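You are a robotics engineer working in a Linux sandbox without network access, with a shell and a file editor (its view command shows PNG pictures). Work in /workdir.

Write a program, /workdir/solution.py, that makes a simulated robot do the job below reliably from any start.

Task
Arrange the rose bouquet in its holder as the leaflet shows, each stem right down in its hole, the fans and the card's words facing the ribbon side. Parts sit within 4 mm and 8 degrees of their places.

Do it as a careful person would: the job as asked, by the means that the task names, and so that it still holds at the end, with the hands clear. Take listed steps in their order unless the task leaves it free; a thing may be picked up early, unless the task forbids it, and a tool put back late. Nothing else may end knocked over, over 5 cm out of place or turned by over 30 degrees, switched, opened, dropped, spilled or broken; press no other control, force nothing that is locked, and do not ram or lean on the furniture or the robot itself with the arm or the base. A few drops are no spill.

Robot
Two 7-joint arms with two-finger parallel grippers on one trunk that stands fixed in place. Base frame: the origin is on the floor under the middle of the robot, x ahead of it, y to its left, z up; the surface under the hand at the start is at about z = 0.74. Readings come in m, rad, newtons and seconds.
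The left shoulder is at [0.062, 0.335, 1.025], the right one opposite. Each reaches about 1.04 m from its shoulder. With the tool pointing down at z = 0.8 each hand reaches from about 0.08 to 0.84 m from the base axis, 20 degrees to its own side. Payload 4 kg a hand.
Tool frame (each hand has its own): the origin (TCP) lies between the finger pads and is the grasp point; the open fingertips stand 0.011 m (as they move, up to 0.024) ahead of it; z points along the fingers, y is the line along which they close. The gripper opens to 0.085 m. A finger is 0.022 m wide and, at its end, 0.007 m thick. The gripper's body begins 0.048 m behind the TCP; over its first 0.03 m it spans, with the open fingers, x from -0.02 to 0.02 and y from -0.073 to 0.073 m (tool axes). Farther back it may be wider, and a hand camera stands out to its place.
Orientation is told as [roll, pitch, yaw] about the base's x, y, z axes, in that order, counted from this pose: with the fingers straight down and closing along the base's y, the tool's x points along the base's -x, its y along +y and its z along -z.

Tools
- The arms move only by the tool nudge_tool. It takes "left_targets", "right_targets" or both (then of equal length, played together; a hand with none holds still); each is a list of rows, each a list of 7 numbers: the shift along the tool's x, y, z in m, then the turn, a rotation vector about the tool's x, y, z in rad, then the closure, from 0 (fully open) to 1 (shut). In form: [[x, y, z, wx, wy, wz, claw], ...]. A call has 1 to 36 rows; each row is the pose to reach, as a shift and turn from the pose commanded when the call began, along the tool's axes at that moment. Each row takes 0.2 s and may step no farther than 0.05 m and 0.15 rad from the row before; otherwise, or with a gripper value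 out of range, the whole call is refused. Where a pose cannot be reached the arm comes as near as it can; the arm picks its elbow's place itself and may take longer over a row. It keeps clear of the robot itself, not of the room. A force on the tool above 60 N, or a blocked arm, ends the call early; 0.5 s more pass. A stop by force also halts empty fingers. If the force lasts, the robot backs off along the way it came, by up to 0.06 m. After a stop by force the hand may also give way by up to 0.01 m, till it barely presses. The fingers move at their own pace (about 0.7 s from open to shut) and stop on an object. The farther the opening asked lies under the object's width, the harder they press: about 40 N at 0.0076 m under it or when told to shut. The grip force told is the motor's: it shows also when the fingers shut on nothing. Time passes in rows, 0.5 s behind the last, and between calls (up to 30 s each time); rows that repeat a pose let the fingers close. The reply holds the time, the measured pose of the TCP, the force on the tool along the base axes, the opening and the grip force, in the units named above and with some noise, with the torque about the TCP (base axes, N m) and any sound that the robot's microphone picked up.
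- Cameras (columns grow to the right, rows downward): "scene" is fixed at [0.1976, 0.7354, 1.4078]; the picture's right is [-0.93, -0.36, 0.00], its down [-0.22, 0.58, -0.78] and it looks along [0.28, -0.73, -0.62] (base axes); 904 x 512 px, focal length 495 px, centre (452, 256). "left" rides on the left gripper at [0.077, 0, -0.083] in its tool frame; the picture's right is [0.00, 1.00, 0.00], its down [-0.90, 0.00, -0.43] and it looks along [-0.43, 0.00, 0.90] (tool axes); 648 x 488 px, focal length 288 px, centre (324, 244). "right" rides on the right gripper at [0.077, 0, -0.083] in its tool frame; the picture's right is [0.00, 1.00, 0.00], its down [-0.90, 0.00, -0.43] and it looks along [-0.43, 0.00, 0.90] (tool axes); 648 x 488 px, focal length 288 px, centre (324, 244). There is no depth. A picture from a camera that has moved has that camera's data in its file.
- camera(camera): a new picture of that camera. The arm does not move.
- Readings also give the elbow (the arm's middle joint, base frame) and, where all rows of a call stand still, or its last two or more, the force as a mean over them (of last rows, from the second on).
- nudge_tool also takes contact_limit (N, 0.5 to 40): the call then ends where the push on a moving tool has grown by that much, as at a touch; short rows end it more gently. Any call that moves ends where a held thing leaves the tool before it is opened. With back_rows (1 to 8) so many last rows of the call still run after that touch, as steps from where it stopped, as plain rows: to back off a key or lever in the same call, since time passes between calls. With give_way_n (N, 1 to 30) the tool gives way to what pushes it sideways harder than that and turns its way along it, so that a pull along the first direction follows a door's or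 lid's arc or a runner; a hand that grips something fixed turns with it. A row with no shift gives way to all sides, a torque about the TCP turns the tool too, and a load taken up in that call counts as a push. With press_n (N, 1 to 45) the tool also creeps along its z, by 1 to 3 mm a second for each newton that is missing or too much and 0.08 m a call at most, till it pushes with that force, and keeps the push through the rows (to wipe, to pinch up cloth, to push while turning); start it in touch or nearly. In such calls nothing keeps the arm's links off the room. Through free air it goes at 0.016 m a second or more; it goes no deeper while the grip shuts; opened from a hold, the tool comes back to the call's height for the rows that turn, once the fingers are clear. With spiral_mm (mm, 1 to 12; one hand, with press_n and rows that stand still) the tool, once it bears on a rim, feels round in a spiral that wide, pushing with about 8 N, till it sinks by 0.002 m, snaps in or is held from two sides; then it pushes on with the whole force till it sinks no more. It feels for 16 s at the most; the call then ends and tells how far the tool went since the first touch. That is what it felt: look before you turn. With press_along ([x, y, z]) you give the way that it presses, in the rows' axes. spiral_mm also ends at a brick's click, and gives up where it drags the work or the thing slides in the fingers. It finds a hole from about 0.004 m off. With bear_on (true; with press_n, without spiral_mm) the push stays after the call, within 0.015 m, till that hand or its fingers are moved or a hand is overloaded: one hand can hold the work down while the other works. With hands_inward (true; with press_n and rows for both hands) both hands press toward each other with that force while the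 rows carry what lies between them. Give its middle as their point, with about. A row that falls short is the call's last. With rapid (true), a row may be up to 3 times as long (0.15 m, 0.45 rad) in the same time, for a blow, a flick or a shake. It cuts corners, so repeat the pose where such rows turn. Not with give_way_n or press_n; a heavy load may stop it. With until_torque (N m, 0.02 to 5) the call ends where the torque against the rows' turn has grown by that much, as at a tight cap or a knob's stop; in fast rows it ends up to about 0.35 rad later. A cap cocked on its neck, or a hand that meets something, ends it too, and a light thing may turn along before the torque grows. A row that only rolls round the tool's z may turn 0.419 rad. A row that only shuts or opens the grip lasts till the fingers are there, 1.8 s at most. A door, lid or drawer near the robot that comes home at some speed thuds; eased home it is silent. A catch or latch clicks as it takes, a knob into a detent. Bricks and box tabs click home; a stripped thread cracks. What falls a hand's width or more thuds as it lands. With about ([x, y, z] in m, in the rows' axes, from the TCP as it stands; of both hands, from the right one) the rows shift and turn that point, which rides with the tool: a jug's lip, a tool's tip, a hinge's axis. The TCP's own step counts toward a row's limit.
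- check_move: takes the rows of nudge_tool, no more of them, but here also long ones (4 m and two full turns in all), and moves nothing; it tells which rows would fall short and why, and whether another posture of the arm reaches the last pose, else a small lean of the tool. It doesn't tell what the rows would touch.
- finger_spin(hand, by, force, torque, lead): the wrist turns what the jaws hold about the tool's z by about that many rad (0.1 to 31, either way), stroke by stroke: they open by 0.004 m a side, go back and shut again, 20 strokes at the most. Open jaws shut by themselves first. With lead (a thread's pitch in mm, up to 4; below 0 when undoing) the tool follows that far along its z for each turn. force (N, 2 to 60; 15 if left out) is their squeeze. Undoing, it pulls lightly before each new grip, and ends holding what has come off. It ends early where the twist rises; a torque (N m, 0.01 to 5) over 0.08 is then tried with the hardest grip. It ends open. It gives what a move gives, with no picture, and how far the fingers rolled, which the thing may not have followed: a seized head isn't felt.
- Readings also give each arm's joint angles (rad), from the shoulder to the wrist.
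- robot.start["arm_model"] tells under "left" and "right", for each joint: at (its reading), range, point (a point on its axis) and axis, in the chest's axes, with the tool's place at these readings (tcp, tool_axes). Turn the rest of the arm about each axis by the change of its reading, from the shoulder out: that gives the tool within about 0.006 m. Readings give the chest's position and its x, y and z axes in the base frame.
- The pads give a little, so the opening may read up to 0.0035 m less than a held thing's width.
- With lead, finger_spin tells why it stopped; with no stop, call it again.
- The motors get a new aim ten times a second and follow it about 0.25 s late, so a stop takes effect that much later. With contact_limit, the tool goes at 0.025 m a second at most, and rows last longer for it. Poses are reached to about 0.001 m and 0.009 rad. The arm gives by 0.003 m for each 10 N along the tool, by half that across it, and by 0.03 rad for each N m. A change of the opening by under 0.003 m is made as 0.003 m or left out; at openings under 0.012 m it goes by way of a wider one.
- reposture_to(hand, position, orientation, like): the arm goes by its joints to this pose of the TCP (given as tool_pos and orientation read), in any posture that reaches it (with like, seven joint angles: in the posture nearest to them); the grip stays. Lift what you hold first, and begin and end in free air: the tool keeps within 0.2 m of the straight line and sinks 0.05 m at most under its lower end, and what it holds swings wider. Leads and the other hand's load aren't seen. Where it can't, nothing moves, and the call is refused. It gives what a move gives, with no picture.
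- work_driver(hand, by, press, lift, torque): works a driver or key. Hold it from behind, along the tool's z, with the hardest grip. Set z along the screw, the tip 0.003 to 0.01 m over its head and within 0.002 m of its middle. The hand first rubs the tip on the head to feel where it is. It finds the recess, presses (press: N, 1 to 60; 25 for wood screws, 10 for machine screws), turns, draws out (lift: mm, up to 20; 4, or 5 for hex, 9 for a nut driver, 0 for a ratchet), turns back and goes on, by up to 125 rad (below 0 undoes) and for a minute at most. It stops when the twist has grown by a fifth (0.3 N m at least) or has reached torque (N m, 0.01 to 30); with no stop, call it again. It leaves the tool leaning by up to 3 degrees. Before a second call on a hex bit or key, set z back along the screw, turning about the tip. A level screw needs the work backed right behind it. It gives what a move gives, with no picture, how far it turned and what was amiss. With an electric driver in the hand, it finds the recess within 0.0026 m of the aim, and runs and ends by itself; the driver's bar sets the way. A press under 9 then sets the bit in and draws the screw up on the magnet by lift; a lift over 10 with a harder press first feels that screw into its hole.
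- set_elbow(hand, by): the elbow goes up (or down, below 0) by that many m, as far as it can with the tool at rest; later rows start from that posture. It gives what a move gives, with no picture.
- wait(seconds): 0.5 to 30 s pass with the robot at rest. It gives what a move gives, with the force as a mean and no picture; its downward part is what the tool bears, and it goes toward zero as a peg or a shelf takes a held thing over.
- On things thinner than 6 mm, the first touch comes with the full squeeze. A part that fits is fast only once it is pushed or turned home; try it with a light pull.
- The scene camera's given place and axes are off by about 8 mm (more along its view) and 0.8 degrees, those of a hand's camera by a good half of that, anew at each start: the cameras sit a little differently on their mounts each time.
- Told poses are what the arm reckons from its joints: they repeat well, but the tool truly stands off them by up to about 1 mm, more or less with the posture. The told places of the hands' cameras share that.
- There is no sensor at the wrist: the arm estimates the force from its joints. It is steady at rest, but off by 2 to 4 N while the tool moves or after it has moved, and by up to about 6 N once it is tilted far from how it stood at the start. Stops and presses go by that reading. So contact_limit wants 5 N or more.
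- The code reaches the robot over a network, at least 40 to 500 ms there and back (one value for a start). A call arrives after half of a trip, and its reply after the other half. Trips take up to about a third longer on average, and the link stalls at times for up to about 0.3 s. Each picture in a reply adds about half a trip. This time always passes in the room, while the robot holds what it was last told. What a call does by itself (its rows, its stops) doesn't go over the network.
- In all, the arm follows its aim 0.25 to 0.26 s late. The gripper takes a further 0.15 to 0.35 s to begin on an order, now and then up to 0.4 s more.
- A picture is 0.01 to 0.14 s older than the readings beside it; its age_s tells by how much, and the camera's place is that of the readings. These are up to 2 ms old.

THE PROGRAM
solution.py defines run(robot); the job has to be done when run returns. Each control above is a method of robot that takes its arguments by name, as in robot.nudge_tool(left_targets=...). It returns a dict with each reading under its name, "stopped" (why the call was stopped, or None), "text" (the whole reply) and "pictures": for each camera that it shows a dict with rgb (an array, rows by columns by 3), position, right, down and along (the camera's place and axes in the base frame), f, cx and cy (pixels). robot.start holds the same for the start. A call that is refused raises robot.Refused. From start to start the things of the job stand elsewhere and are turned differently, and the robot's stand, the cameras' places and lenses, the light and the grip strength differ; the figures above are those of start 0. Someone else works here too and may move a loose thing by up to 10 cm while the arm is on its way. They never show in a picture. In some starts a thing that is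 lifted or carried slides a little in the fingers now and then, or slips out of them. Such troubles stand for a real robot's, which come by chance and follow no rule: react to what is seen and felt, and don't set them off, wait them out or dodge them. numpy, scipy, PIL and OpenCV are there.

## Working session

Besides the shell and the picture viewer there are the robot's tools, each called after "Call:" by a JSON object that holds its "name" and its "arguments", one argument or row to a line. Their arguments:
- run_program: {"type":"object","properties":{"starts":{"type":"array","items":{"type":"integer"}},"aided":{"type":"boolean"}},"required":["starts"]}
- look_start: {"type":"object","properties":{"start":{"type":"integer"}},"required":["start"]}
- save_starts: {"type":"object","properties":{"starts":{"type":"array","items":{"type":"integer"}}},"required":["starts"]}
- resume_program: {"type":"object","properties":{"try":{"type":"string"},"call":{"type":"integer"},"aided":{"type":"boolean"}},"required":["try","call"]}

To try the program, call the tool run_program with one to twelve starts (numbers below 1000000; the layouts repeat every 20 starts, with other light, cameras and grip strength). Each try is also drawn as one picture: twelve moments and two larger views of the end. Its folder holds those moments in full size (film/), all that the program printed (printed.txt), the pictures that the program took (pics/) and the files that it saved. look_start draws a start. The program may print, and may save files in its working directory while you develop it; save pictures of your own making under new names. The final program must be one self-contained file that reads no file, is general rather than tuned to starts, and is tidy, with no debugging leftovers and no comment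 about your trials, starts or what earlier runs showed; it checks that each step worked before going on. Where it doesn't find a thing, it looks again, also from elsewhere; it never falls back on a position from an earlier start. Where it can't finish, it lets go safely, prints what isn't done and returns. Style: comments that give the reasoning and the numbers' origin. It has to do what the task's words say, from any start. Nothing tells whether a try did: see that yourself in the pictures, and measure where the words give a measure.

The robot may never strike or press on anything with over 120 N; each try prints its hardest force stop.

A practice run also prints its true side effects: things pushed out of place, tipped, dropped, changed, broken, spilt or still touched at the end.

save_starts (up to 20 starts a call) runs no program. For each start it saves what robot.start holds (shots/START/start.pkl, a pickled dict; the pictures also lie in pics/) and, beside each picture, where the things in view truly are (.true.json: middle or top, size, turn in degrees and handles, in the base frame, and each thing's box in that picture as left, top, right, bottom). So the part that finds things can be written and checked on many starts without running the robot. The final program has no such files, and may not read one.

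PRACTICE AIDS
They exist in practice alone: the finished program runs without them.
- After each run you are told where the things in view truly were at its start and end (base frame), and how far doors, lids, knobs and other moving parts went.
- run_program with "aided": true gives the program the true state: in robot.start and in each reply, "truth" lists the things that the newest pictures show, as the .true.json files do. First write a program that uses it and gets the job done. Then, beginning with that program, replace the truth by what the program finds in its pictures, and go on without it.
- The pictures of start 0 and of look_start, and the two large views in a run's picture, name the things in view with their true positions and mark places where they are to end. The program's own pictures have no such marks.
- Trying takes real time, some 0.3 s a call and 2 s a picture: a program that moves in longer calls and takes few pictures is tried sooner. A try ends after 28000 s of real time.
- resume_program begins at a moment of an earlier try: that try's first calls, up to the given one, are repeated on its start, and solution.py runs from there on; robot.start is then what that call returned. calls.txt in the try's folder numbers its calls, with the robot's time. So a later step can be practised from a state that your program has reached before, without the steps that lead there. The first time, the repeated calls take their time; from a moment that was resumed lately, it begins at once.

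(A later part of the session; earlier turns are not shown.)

Call:
{"name": "run_program", "arguments": {
  "starts": [31,33,34,40,41,44],
  "aided": true
}}

```text
start 31: the program ran to its end; ended at 3110 s after 1706 calls; force stops 0; side effects: none; picture: runs/019_start31/film.png
truly, at the start (base frame, m): bouquet holder middle [0.374, 0.091, 0.775], turned -5.0 degrees; low foam strip middle [0.271, 0.437, 0.77], turned -92.0 degrees; medium foam strip middle [0.367, 0.443, 0.78], turned -101.0 degrees; tall foam strip middle [0.439, 0.429, 0.79], turned -101.0 degrees; short rose middle [0.298, -0.1, 0.802], turned -90.0 degrees; short rose middle [0.3, -0.18, 0.802], turned -90.0 degrees; short rose middle [0.3, -0.258, 0.802], turned -90.0 degrees; short rose middle [0.375, -0.1, 0.802], turned -90.0 degrees; short rose middle [0.377, -0.18, 0.802], turned -90.0 degrees; short rose middle [0.377, -0.258, 0.802], turned -90.0 degrees; short rose middle [0.452, -0.08, 0.774], turned -10.0 degrees; short rose middle [0.662, -0.116, 0.756], turned -96.0 degrees; short rose middle [0.649, -0.145, 0.759], turned -73.0 degrees; eucalyptus sprig middle [0.525, -0.067, 0.763], turned 94.0 degrees; eucalyptus sprig middle [0.503, -0.405, 0.755], turned -15.0 degrees; card pick middle [0.526, -0.258, 0.828], turned -90.0 degrees
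truly, at the end (base frame, m): bouquet holder middle [0.374, 0.091, 0.775], turned -5.0 degrees; low foam strip middle [0.371, 0.035, 0.768], turned 175.0 degrees; medium foam strip middle [0.374, 0.084, 0.778], turned 175.0 degrees; tall foam strip middle [0.379, 0.132, 0.788], turned 175.0 degrees; short rose middle [0.424, 0.029, 0.808], turned -99.0 degrees; short rose middle [0.32, 0.04, 0.808], turned -65.0 degrees; short rose middle [0.347, 0.084, 0.828], turned -41.0 degrees; short rose middle [0.399, 0.082, 0.828], turned 21.0 degrees; short rose middle [0.369, 0.034, 0.808], turned -82.0 degrees; short rose middle [0.451, 0.076, 0.828], turned -58.0 degrees; short rose middle [0.298, 0.088, 0.828], turned 58.0 degrees; short rose middle [0.334, 0.135, 0.848], turned 135.0 degrees; short rose middle [0.423, 0.13, 0.848], turned -118.0 degrees; eucalyptus sprig middle [0.471, 0.127, 0.873], turned -94.0 degrees; eucalyptus sprig middle [0.291, 0.137, 0.873], turned 109.0 degrees; card pick middle [0.38, 0.13, 0.874], turned -5.0 degrees
97: the low strip can't be set in as it is held
1072: the eucalyptus sprig in hole 1 of the back row did not go down
1170: the eucalyptus sprig is no longer in the left hand
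1314: the stem of the eucalyptus sprig is not to be seen in the hand
1459: no part for the fan in socket 1 can be gripped
1520: no part for the fan in socket 1 can be gripped
1583: no part for the fan in socket 1 can be gripped
1645: no part for the fan in socket 1 can be gripped
1706: no part for the fan in socket 1 can be gripped
ABORTED
real 1521 cpu 288 pics 403

start 33: the program ran to its end; ended at 2521 s after 1532 calls; force stops 0; side effects: none; picture: runs/019_start33/film.png
truly, at the start (base frame, m): bouquet holder middle [0.428, 0.035, 0.775], turned -161.0 degrees; low foam strip middle [0.348, 0.346, 0.77], turned -100.0 degrees; medium foam strip middle [0.42, 0.333, 0.78], turned -100.0 degrees; tall foam strip middle [0.493, 0.32, 0.79], turned -100.0 degrees; short rose middle [0.317, -0.209, 0.755], turned -36.0 degrees; short rose middle [0.358, -0.318, 0.802], turned -92.0 degrees; short rose middle [0.367, -0.436, 0.76], turned -32.0 degrees; short rose middle [0.388, -0.229, 0.764], turned 9.0 degrees; short rose middle [0.435, -0.32, 0.802], turned -92.0 degrees; short rose middle [0.433, -0.398, 0.802], turned -92.0 degrees; short rose middle [0.514, -0.243, 0.802], turned -92.0 degrees; short rose middle [0.511, -0.321, 0.802], turned -92.0 degrees; short rose middle [0.508, -0.399, 0.802], turned -92.0 degrees; eucalyptus sprig middle [0.568, -0.187, 0.756], turned -10.0 degrees; eucalyptus sprig middle [0.59, -0.323, 0.827], turned -92.0 degrees; card pick middle [0.582, -0.405, 0.828], turned -92.0 degrees
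truly, at the end (base frame, m): bouquet holder middle [0.428, 0.035, 0.775], turned -161.0 degrees; low foam strip middle [0.41, 0.088, 0.768], turned -161.0 degrees; medium foam strip middle [0.42, 0.333, 0.78], turned -100.0 degrees; tall foam strip middle [0.493, 0.32, 0.79], turned -100.0 degrees; short rose middle [0.317, -0.209, 0.755], turned -36.0 degrees; short rose middle [0.358, -0.318, 0.802], turned -92.0 degrees; short rose middle [0.367, -0.436, 0.76], turned -32.0 degrees; short rose middle [0.388, -0.229, 0.764], turned 9.0 degrees; short rose middle [0.435, -0.32, 0.802], turned -92.0 degrees; short rose middle [0.433, -0.398, 0.802], turned -92.0 degrees; short rose middle [0.514, -0.243, 0.802], turned -92.0 degrees; short rose middle [0.511, -0.321, 0.802], turned -92.0 degrees; short rose middle [0.508, -0.399, 0.802], turned -92.0 degrees; eucalyptus sprig middle [0.568, -0.187, 0.756], turned -10.0 degrees; eucalyptus sprig middle [0.59, -0.323, 0.827], turned -92.0 degrees; card pick middle [0.582, -0.405, 0.828], turned -92.0 degrees
108: the low strip is no longer in the left hand
345: the parts don't look the same from one look to the next
514: the parts don't look the same from one look to the next
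683: the parts don't look the same from one look to the next
853: the parts don't look the same from one look to the next
1024: the parts don't look the same from one look to the next
1193: the parts don't look the same from one look to the next
1362: the parts don't look the same from one look to the next
1532: the parts don't look the same from one look to the next
ABORTED
real 1168 cpu 213 pics 434

start 34: the program ran to its end; ended at 2476 s after 1475 calls; force stops 0; side effects: none; picture: runs/019_start34/film.png
truly, at the start (base frame, m): bouquet holder middle [0.481, 0.008, 0.775], turned -89.0 degrees; low foam strip middle [0.326, 0.237, 0.77], turned 83.0 degrees; medium foam strip middle [0.413, 0.315, 0.78], turned -90.0 degrees; tall foam strip middle [0.487, 0.316, 0.79], turned -90.0 degrees; short rose middle [0.356, -0.181, 0.766], turned 108.0 degrees; short rose middle [0.35, -0.28, 0.802], turned -90.0 degrees; short rose middle [0.35, -0.358, 0.802], turned -90.0 degrees; short rose middle [0.461, -0.142, 0.756], turned -58.0 degrees; short rose middle [0.427, -0.28, 0.802], turned -90.0 degrees; short rose middle [0.453, -0.413, 0.756], turned -82.0 degrees; short rose middle [0.504, -0.2, 0.802], turned -90.0 degrees; short rose middle [0.503, -0.278, 0.802], turned -90.0 degrees; short rose middle [0.522, -0.399, 0.768], turned 149.0 degrees; eucalyptus sprig middle [0.659, -0.213, 0.755], turned 29.0 degrees; eucalyptus sprig middle [0.682, -0.377, 0.755], turned 165.0 degrees; card pick middle [0.576, -0.36, 0.828], turned -90.0 degrees
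truly, at the end (base frame, m): bouquet holder middle [0.481, 0.009, 0.775], turned -89.0 degrees; low foam strip middle [0.424, 0.009, 0.768], turned 91.0 degrees; medium foam strip middle [0.473, 0.009, 0.778], turned -89.0 degrees; tall foam strip middle [0.523, 0.008, 0.788], turned -89.0 degrees; short rose middle [0.422, 0.061, 0.808], turned 117.0 degrees; short rose middle [0.423, -0.045, 0.808], turned -72.0 degrees; short rose middle [0.425, 0.007, 0.808], turned -44.0 degrees; short rose middle [0.472, 0.036, 0.828], turned 48.0 degrees; short rose middle [0.472, -0.018, 0.828], turned 22.0 degrees; short rose middle [0.521, 0.053, 0.848], turned 171.0 degrees; short rose middle [0.476, -0.068, 0.828], turned -97.0 degrees; short rose middle [0.473, 0.086, 0.828], turned -49.0 degrees; short rose middle [0.525, -0.036, 0.848], turned -99.0 degrees; eucalyptus sprig middle [0.522, -0.081, 0.873], turned -18.0 degrees; eucalyptus sprig middle [0.571, -0.597, 0.755], turned 174.0 degrees; card pick middle [0.576, -0.36, 0.828], turned -90.0 degrees
96: the low strip can't be set in as it is held
1112: the fingers shut to 5 mm on the eucalyptus sprig
1136: the fingers shut to 4 mm on the eucalyptus sprig
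1159: the fingers shut to 5 mm on the eucalyptus sprig
1185: the right arm was stopped on its way: stopped in row 4 (right hand): the held thing left t
1291: the red rose in hole 4 of the middle row is not in its place
1353: no part for the red rose in hole 4 of the middle row can be gripped
1414: no part for the red rose in hole 4 of the middle row can be gripped
1475: no part for the red rose in hole 4 of the middle row can be gripped
ABORTED
real 1228 cpu 241 pics 334

start 40: the program ran to its end; ended at 1812 s after 1055 calls; force stops 0; side effects: none; picture: runs/019_start40/film.png
truly, at the start (base frame, m): bouquet holder middle [0.446, 0.008, 0.775], turned 178.0 degrees; low foam strip middle [0.357, 0.318, 0.77], turned 93.0 degrees; medium foam strip middle [0.433, 0.273, 0.78], turned -92.0 degrees; tall foam strip middle [0.507, 0.271, 0.79], turned -92.0 degrees; short rose middle [0.348, -0.201, 0.802], turned -90.0 degrees; short rose middle [0.35, -0.28, 0.802], turned -90.0 degrees; short rose middle [0.35, -0.358, 0.802], turned -90.0 degrees; short rose middle [0.491, -0.09, 0.794], turned -10.0 degrees; short rose middle [0.427, -0.28, 0.802], turned -90.0 degrees; short rose middle [0.438, -0.402, 0.763], turned 116.0 degrees; short rose middle [0.509, -0.15, 0.756], turned -45.0 degrees; short rose middle [0.503, -0.279, 0.802], turned -90.0 degrees; short rose middle [0.545, -0.335, 0.786], turned 94.0 degrees; eucalyptus sprig middle [0.589, -0.175, 0.766], turned 55.0 degrees; eucalyptus sprig middle [0.582, -0.276, 0.827], turned -92.0 degrees; card pick middle [0.576, -0.36, 0.828], turned -90.0 degrees
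truly, at the end (base frame, m): bouquet holder middle [0.446, 0.008, 0.775], turned 178.0 degrees; low foam strip middle [0.449, 0.066, 0.768], turned 178.0 degrees; medium foam strip middle [0.448, 0.017, 0.778], turned -2.0 degrees; tall foam strip middle [0.444, -0.033, 0.788], turned -2.0 degrees; short rose middle [0.502, 0.063, 0.808], turned -68.0 degrees; short rose middle [0.398, 0.067, 0.808], turned -34.0 degrees; short rose middle [0.448, 0.065, 0.808], turned -50.0 degrees; short rose middle [0.486, -0.083, 0.794], turned -14.0 degrees; short rose middle [0.473, 0.014, 0.828], turned 152.0 degrees; short rose middle [0.525, 0.013, 0.828], turned -113.0 degrees; short rose middle [0.52, -0.548, 0.755], turned 28.0 degrees; short rose middle [0.369, 0.02, 0.828], turned -61.0 degrees; short rose middle [0.545, -0.335, 0.786], turned 94.0 degrees; eucalyptus sprig middle [0.589, -0.175, 0.766], turned 54.0 degrees; eucalyptus sprig middle [0.582, -0.276, 0.827], turned -92.0 degrees; card pick middle [0.576, -0.36, 0.828], turned -90.0 degrees
652: no part for the white rose in hole 3 of the middle row is to be seen
739: the fingers met something on their way to the red rose
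755: no part for the white rose in hole 3 of the middle row can be gripped
838: the fingers met something on their way to the red rose
864: the fingers met something on their way to the red rose
885: the fingers met something on their way to the red rose
897: no part for the white rose in hole 3 of the middle row can be gripped
993: no part for the white rose in hole 3 of the middle row can be gripped
1055: no part for the white rose in hole 3 of the middle row can be gripped
ABORTED
real 896 cpu 176 pics 269

start 41: the program ran to its end; ended at 1183 s after 678 calls; force stops 0; side effects: none; picture: runs/019_start41/film.png
truly, at the start (base frame, m): bouquet holder middle [0.531, -0.079, 0.775], turned -110.0 degrees; low foam strip middle [0.388, 0.252, 0.77], turned -104.0 degrees; medium foam strip middle [0.459, 0.234, 0.78], turned -104.0 degrees; tall foam strip middle [0.531, 0.215, 0.79], turned -104.0 degrees; short rose middle [0.361, -0.294, 0.757], turned -156.0 degrees; short rose middle [0.399, -0.41, 0.802], turned -87.0 degrees; short rose middle [0.421, -0.478, 0.787], turned 126.0 degrees; short rose middle [0.466, -0.289, 0.766], turned 67.0 degrees; short rose middle [0.507, -0.363, 0.785], turned 6.0 degrees; short rose middle [0.534, -0.468, 0.783], turned -52.0 degrees; short rose middle [0.576, -0.232, 0.758], turned -35.0 degrees; short rose middle [0.558, -0.4, 0.802], turned -85.0 degrees; short rose middle [0.561, -0.481, 0.802], turned -87.0 degrees; eucalyptus sprig middle [0.623, -0.255, 0.755], turned 92.0 degrees; eucalyptus sprig middle [0.692, -0.305, 0.755], turned -27.0 degrees; card pick middle [0.633, -0.477, 0.828], turned -87.0 degrees
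truly, at the end (base frame, m): bouquet holder middle [0.532, -0.079, 0.775], turned -110.0 degrees; low foam strip middle [0.478, -0.061, 0.768], turned 70.0 degrees; medium foam strip middle [0.523, -0.076, 0.778], turned 69.0 degrees; tall foam strip middle [0.571, -0.092, 0.788], turned 70.0 degrees; short rose middle [0.459, -0.11, 0.808], turned -86.0 degrees; short rose middle [0.498, -0.011, 0.808], turned -39.0 degrees; short rose middle [0.479, -0.062, 0.808], turned -178.0 degrees; short rose middle [0.531, -0.053, 0.828], turned 157.0 degrees; short rose middle [0.516, -0.1, 0.828], turned 42.0 degrees; short rose middle [0.534, -0.468, 0.783], turned -52.0 degrees; short rose middle [0.576, -0.232, 0.758], turned -35.0 degrees; short rose middle [0.551, -0.005, 0.828], turned -31.0 degrees; short rose middle [0.496, -0.151, 0.828], turned -74.0 degrees; eucalyptus sprig middle [0.623, -0.255, 0.755], turned 92.0 degrees; eucalyptus sprig middle [0.692, -0.305, 0.755], turned -27.0 degrees; card pick middle [0.633, -0.477, 0.828], turned -87.0 degrees
678: the right camera can't get a look
678: the right camera can't get a look
678: the right camera can't get a look
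678: the right camera can't get a look
678: the right camera can't get a look
678: the right camera can't get a look
678: the right camera can't get a look
678: the right camera can't get a look
678: the right camera can't get a look
ABORTED
real 666 cpu 153 pics 149

start 44: the program ran to its end; ended at 200 s after 134 calls; force stops 8, the hardest at 87 N; side effects: bouquet medium is still touched; bouquet fan0 is still touched; picture: runs/019_start44/film.png
truly, at the start (base frame, m): bouquet holder middle [0.388, -0.081, 0.775], turned -163.0 degrees; low foam strip middle [0.307, 0.232, 0.77], turned -95.0 degrees; medium foam strip middle [0.381, 0.226, 0.78], turned -95.0 degrees; tall foam strip middle [0.455, 0.219, 0.79], turned -95.0 degrees; short rose middle [0.254, -0.284, 0.755], turned -20.0 degrees; short rose middle [0.3, -0.38, 0.802], turned -90.0 degrees; short rose middle [0.282, -0.508, 0.755], turned 126.0 degrees; short rose middle [0.378, -0.267, 0.768], turned 123.0 degrees; short rose middle [0.377, -0.38, 0.802], turned -90.0 degrees; short rose middle [0.377, -0.458, 0.802], turned -90.0 degrees; short rose middle [0.49, -0.324, 0.763], turned 170.0 degrees; short rose middle [0.453, -0.378, 0.802], turned -90.0 degrees; short rose middle [0.472, -0.513, 0.755], turned 81.0 degrees; eucalyptus sprig middle [0.586, -0.5, 0.755], turned -22.0 degrees; eucalyptus sprig middle [0.532, -0.378, 0.827], turned -90.0 degrees; card pick middle [0.526, -0.46, 0.828], turned -90.0 degrees
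truly, at the end (base frame, m): bouquet holder middle [0.388, -0.081, 0.775], turned -163.0 degrees; low foam strip middle [0.446, 0.357, 0.77], turned -64.0 degrees; medium foam strip middle [0.568, 0.477, 0.877], turned 15.0 degrees; tall foam strip middle [0.579, 0.42, 0.79], turned -65.0 degrees; short rose middle [0.254, -0.284, 0.755], turned -20.0 degrees; short rose middle [0.3, -0.38, 0.802], turned -90.0 degrees; short rose middle [0.282, -0.508, 0.755], turned 126.0 degrees; short rose middle [0.378, -0.267, 0.768], turned 123.0 degrees; short rose middle [0.377, -0.38, 0.802], turned -90.0 degrees; short rose middle [0.377, -0.458, 0.802], turned -90.0 degrees; short rose middle [0.49, -0.324, 0.763], turned 170.0 degrees; short rose middle [0.453, -0.378, 0.802], turned -90.0 degrees; short rose middle [0.472, -0.513, 0.755], turned 81.0 degrees; eucalyptus sprig middle [0.586, -0.5, 0.755], turned -22.0 degrees; eucalyptus sprig middle [0.532, -0.378, 0.827], turned -90.0 degrees; card pick middle [0.526, -0.46, 0.828], turned -90.0 degrees
97: the fingers met something on their way to the low strip
120: the left arm was stopped on its way: stopped in row 19 (left hand): the force on the tool 
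122: the left arm was stopped on its way: stopped in row 3 (left hand): the force on the tool p
124: the left arm was stopped on its way: stopped in row 3 (left hand): the force on the tool p
126: the left arm was stopped on its way: stopped in row 3 (left hand): the force on the tool p
128: the left arm was stopped on its way: stopped in row 3 (left hand): the force on the tool p
130: the left arm was stopped on its way: stopped in row 3 (left hand): the force on the tool p
132: the left arm was stopped on its way: stopped in row 3 (left hand): the force on the tool p
134: the left arm was stopped on its way: stopped in row 3 (left hand): the force on the tool p
ABORTED
real 147 cpu 37 pics 31
```

```bash
cd /workdir && cat tr.sh && ./tr.sh 019_start44 60 135 220
```

```text
#!/bin/bash
# tr.sh RUN from to : trace lines between two call numbers
awk -v a=$2 -v b=$3 '{ if ($1 ~ /^[0-9]+$/) c=$1; if (c>=a && c<=b) print }' runs/$1/trace.txt | sed 's/   */ /g' | grep -v repos | sed "s/stopped in row/STOP/; s/(.* hand): the force on the tool changed.*//" | cut -c1-${4:-170}
 67 72.9 > take_stock pics [7, 10, 13, 16, 20, 23, 26, 29, 32, 35, 38, 41, 46, 49, 52, 55, 58, 61, 64, 67]
 67 72.9 < take_stock 16 loose
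 NEW tall @[0.453 0.22 0.79 ] t0 s0.83 err[-1.5 0.9 -0.4] tt0
 NEW mediu@[0.38 0.227 0.78 ] t0 s0.88 err[-1.3 0.6 -0.2] tt0
 NEW low s@[0.306 0.233 0.77 ] t0 s0.93 err[-0.9 1.2 0. ] tt0
 NEW fan@[0.549 0.157 0.843] t3 s0.90
 NEW card@[ 0.526 -0.459 0.828] t4 s0.87 err[-0.3 1.2 -0.2] tt3
 NEW eucal@[ 0.585 -0.502 0.752] t94 s0.93 err[-1.4 -2.2 -3.2] tt92
 NEW eucal@[ 0.531 -0.376 0.827] t2 s0.86 err[-0.9 2. -0. ] tt3
 NEW red r@[ 0.452 -0.377 0.802] t1 s0.94 err[-0.8 1.3 -0. ] tt2
 NEW red r@[ 0.376 -0.457 0.802] t2 s0.89 err[-1.1 1.2 -0. ] tt2
 NEW pink @[ 0.299 -0.379 0.802] t3 s0.90 err[-1.3 0.8 -0.1] tt2
 NEW white@[ 0.376 -0.379 0.802] t2 s0.88 err[-1.3 0.9 -0. ] tt2
 NEW white@[ 0.378 -0.265 0.77 ] t94 s0.92 err[0.3 2.1 1.6] tt98
 NEW pink @[ 0.254 -0.283 0.757] t80 s0.82 err[-0.2 0.6 2.4] tt83
 NEW red r@[ 0.489 -0.322 0.763] t81 s0.96 err[-1.1 1.9 -0.3] tt83
 NEW red r@[ 0.471 -0.511 0.755] t82 s0.80 err[-0.9 1.7 -0.2] tt83
 NEW white@[ 0.282 -0.506 0.757] t81 s0.91 err[0.5 2.1 1.6] tt83 [7.2s]
 67 72.9 > choose 1
 67 72.9 < choose left low s@[0.306 0.233 0.77 ] t0 s0.93 err[-0.9 1.2 0. ] tt0 slant 0 w0.044 cost 0.8 -> low strip [1.0s]
 67 72.9 > inspect left
 77 104.6 < follow holder moved False 0.80 pics [70, 73, 77] [0.1s]
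 77 104.6 < measure_holes holde@[ 0.387 -0.08 0.775] t0 s0.57 err[-1. 1.2 0. ] tt0 15:[0.1 0. ] 16:[-0.1 0. ] [0.1s]
 77 104.6 > look_closely left low s@[0.306 0.233 0.77 ] t0 s0.93 err[-0.9 1.2 0. ] tt0
 87 120.4 > take_stock pics [80, 83, 87]
 87 120.4 < take_stock 16 loose
 NEW mediu@[0.38 0.226 0.779] t0 s0.86 err[-0.8 0.5 -0.8] tt0
 NEW low s@[0.306 0.233 0.769] t0 s0.91 err[-0.6 1.1 -0.7] tt0 [0.2s]
 87 120.4 > choose 1
 87 120.4 < choose left low s@[0.306 0.233 0.769] t0 s0.91 err[-0.6 1.1 -0.7] tt0 slant 0 w0.044 cost 0.8 -> low strip [0.9s]
 87 120.4 > pick low strip [0.3064 0.2331 0.799 ]
 88 123.6 l nudge [0.3059 0.2885 0.9476] F [0.4 0. 0. ] w54.4 g0 
 94 133.9 < still_there True 0.99 low s@[0.306 0.233 0.769] t0 s0.91 err[-0.6 1.1 -0.7] tt0 [0.1s]
 95 136.8 l nudge 6.0 [0.3071 0.2338 0.8297] F [ 0.9 -0.4 2.1] w54.4 g0 STOP 10 
 97 140.1 ! SETBACK pick the fingers met something on their way to the low strip
 97 140.1 PRINT the fingers met something on their way to the low strip
 97 140.1 > look_closely left low s@[0.306 0.233 0.769] t0 s0.00 err[-0.6 1.1 -0.7] tt0
 106 151.8 > take_stock pics [100, 103, 106]
 106 151.8 < take_stock 16 loose
 NEW mediu@[0.361 0.25 0.78 ] t0 s0.89 err[-0.9 0.5 -0. ] tt0
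 NEW low s@[0.306 0.233 0.77 ] t0 s0.89 err[-0.7 1.2 -0. ] tt0 [0.2s]
 106 151.8 > choose 1
 106 151.8 < choose left mediu@[0.361 0.25 0.78 ] t0 s0.89 err[-0.9 0.5 -0. ] tt0 slant 0 w0.044 cost 2.6 -> LAY [1.1s]
 106 151.8 > pick medium strip [0.3611 0.2503 0.8197]
 113 164.9 < still_there True 0.99 mediu@[0.361 0.25 0.78 ] t0 s0.89 err[-0.9 0.5 -0. ] tt0 [0.1s]
 114 168.6 l nudge 6.0 [0.361 0.2502 0.8317] F [ 0.4 1. -0.3] w54.4 g0 
 115 170.9 l nudge 6.0 [0.3613 0.2506 0.8199] F [0.1 0.6 0.2] w54.4 g0 
 117 173.6 l nudge [0.3617 0.2504 0.8203] F [-0.1 0.5 0.6] w25.2 g35 
 118 177.4 > lay_down 
 120 183.5 l nudge [0.5519 0.4582 0.918 ] F [-1.2 -2.3 3. ] w25.9 g35 STOP 19 (left hand): the force on the tool passed its limit 
 120 183.5 ! SETBACK lay_down the left arm was stopped on its way: STOP 19 (left hand): the force on the tool passed its limit at 70 N (the readings are from after the stop); the commanded pose is now the measured one
 120 183.5 PRINT the left arm was stopped on its way: STOP 19 (left hand): the force on the tool passed its limit at 70 N (the readings are from after the stop); the commanded pose is now the measured one
 120 183.5 > lay_down 
 122 185.9 l nudge [0.5551 0.4642 0.9183] F [-1.7 -2.5 4.2] w25.9 g34 STOP 3 (left hand): the force on the tool passed its limit a
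 122 185.9 ! SETBACK lay_down the left arm was stopped on its way: STOP 3 (left hand): the force on the tool passed its limit at 79 N (the readings are from after the stop); the commanded pose is now the measured one
 122 185.9 PRINT the left arm was stopped on its way: STOP 3 (left hand): the force on the tool passed its limit at 79 N (the readings are from after the stop); the commanded pose is now the measured one
 122 185.9 > lay_down 
 124 188.3 l nudge [0.5577 0.468 0.9178] F [-3.1 -3.1 4.4] w25.9 g34 STOP 3 (left hand): the force on the tool passed its limit a
 124 188.3 ! SETBACK lay_down the left arm was stopped on its way: STOP 3 (left hand): the force on the tool passed its limit at 87 N (the readings are from after the stop); the commanded pose is now the measured one
 124 188.3 PRINT the left arm was stopped on its way: STOP 3 (left hand): the force on the tool passed its limit at 87 N (the readings are from after the stop); the commanded pose is now the measured one
 124 188.3 > lay_down 
 126 190.7 l nudge [0.5591 0.471 0.9174] F [-2.1 -3.1 5.2] w25.9 g35 STOP 3 (left hand): the force on the tool passed its limit a
 126 190.7 ! SETBACK lay_down the left arm was stopped on its way: STOP 3 (left hand): the force on the tool passed its limit at 84 N (the readings are from after the stop); the commanded pose is now the measured one
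 126 190.7 PRINT the left arm was stopped on its way: STOP 3 (left hand): the force on the tool passed its limit at 84 N (the readings are from after the stop); the commanded pose is now the measured one
 126 190.7 > lay_down 
 128 193.0 l nudge [0.5612 0.4717 0.9177] F [-1.5 -3.2 3. ] w25.9 g35 STOP 3 (left hand): the force on the tool passed its limit a
 128 193.0 ! SETBACK lay_down the left arm was stopped on its way: STOP 3 (left hand): the force on the tool passed its limit at 68 N (the readings are from after the stop); the commanded pose is now the measured one
 128 193.0 PRINT the left arm was stopped on its way: STOP 3 (left hand): the force on the tool passed its limit at 68 N (the readings are from after the stop); the commanded pose is now the measured one
 128 193.0 > lay_down 
 130 195.5 l nudge [0.5621 0.4738 0.9176] F [-2.5 -3.4 4.6] w25.9 g34 STOP 3 (left hand): the force on the tool passed its limit a
 130 195.5 ! SETBACK lay_down the left arm was stopped on its way: STOP 3 (left hand): the force on the tool passed its limit at 69 N (the readings are from after the stop); the commanded pose is now the measured one
 130 195.5 PRINT the left arm was stopped on its way: STOP 3 (left hand): the force on the tool passed its limit at 69 N (the readings are from after the stop); the commanded pose is now the measured one
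 130 195.5 > lay_down 
 132 197.9 l nudge [0.5632 0.4739 0.9175] F [-3.3 -2.6 4.3] w25.9 g35 STOP 3 (left hand): the force on the tool passed its limit a
 132 197.9 ! SETBACK lay_down the left arm was stopped on its way: STOP 3 (left hand): the force on the tool passed its limit at 83 N (the readings are from after the stop); the commanded pose is now the measured one
 132 197.9 PRINT the left arm was stopped on its way: STOP 3 (left hand): the force on the tool passed its limit at 83 N (the readings are from after the stop); the commanded pose is now the measured one
 132 197.9 > lay_down 
 134 200.4 l nudge [0.5633 0.4759 0.9174] F [-3.1 -1.6 6.3] w25.9 g35 STOP 3 (left hand): the force on the tool passed its limit a
 134 200.4 ! SETBACK lay_down the left arm was stopped on its way: STOP 3 (left hand): the force on the tool passed its limit at 81 N (the readings are from after the stop); the commanded pose is now the measured one
 134 200.4 PRINT the left arm was stopped on its way: STOP 3 (left hand): the force on the tool passed its limit at 81 N (the readings are from after the stop); the commanded pose is now the measured one
```

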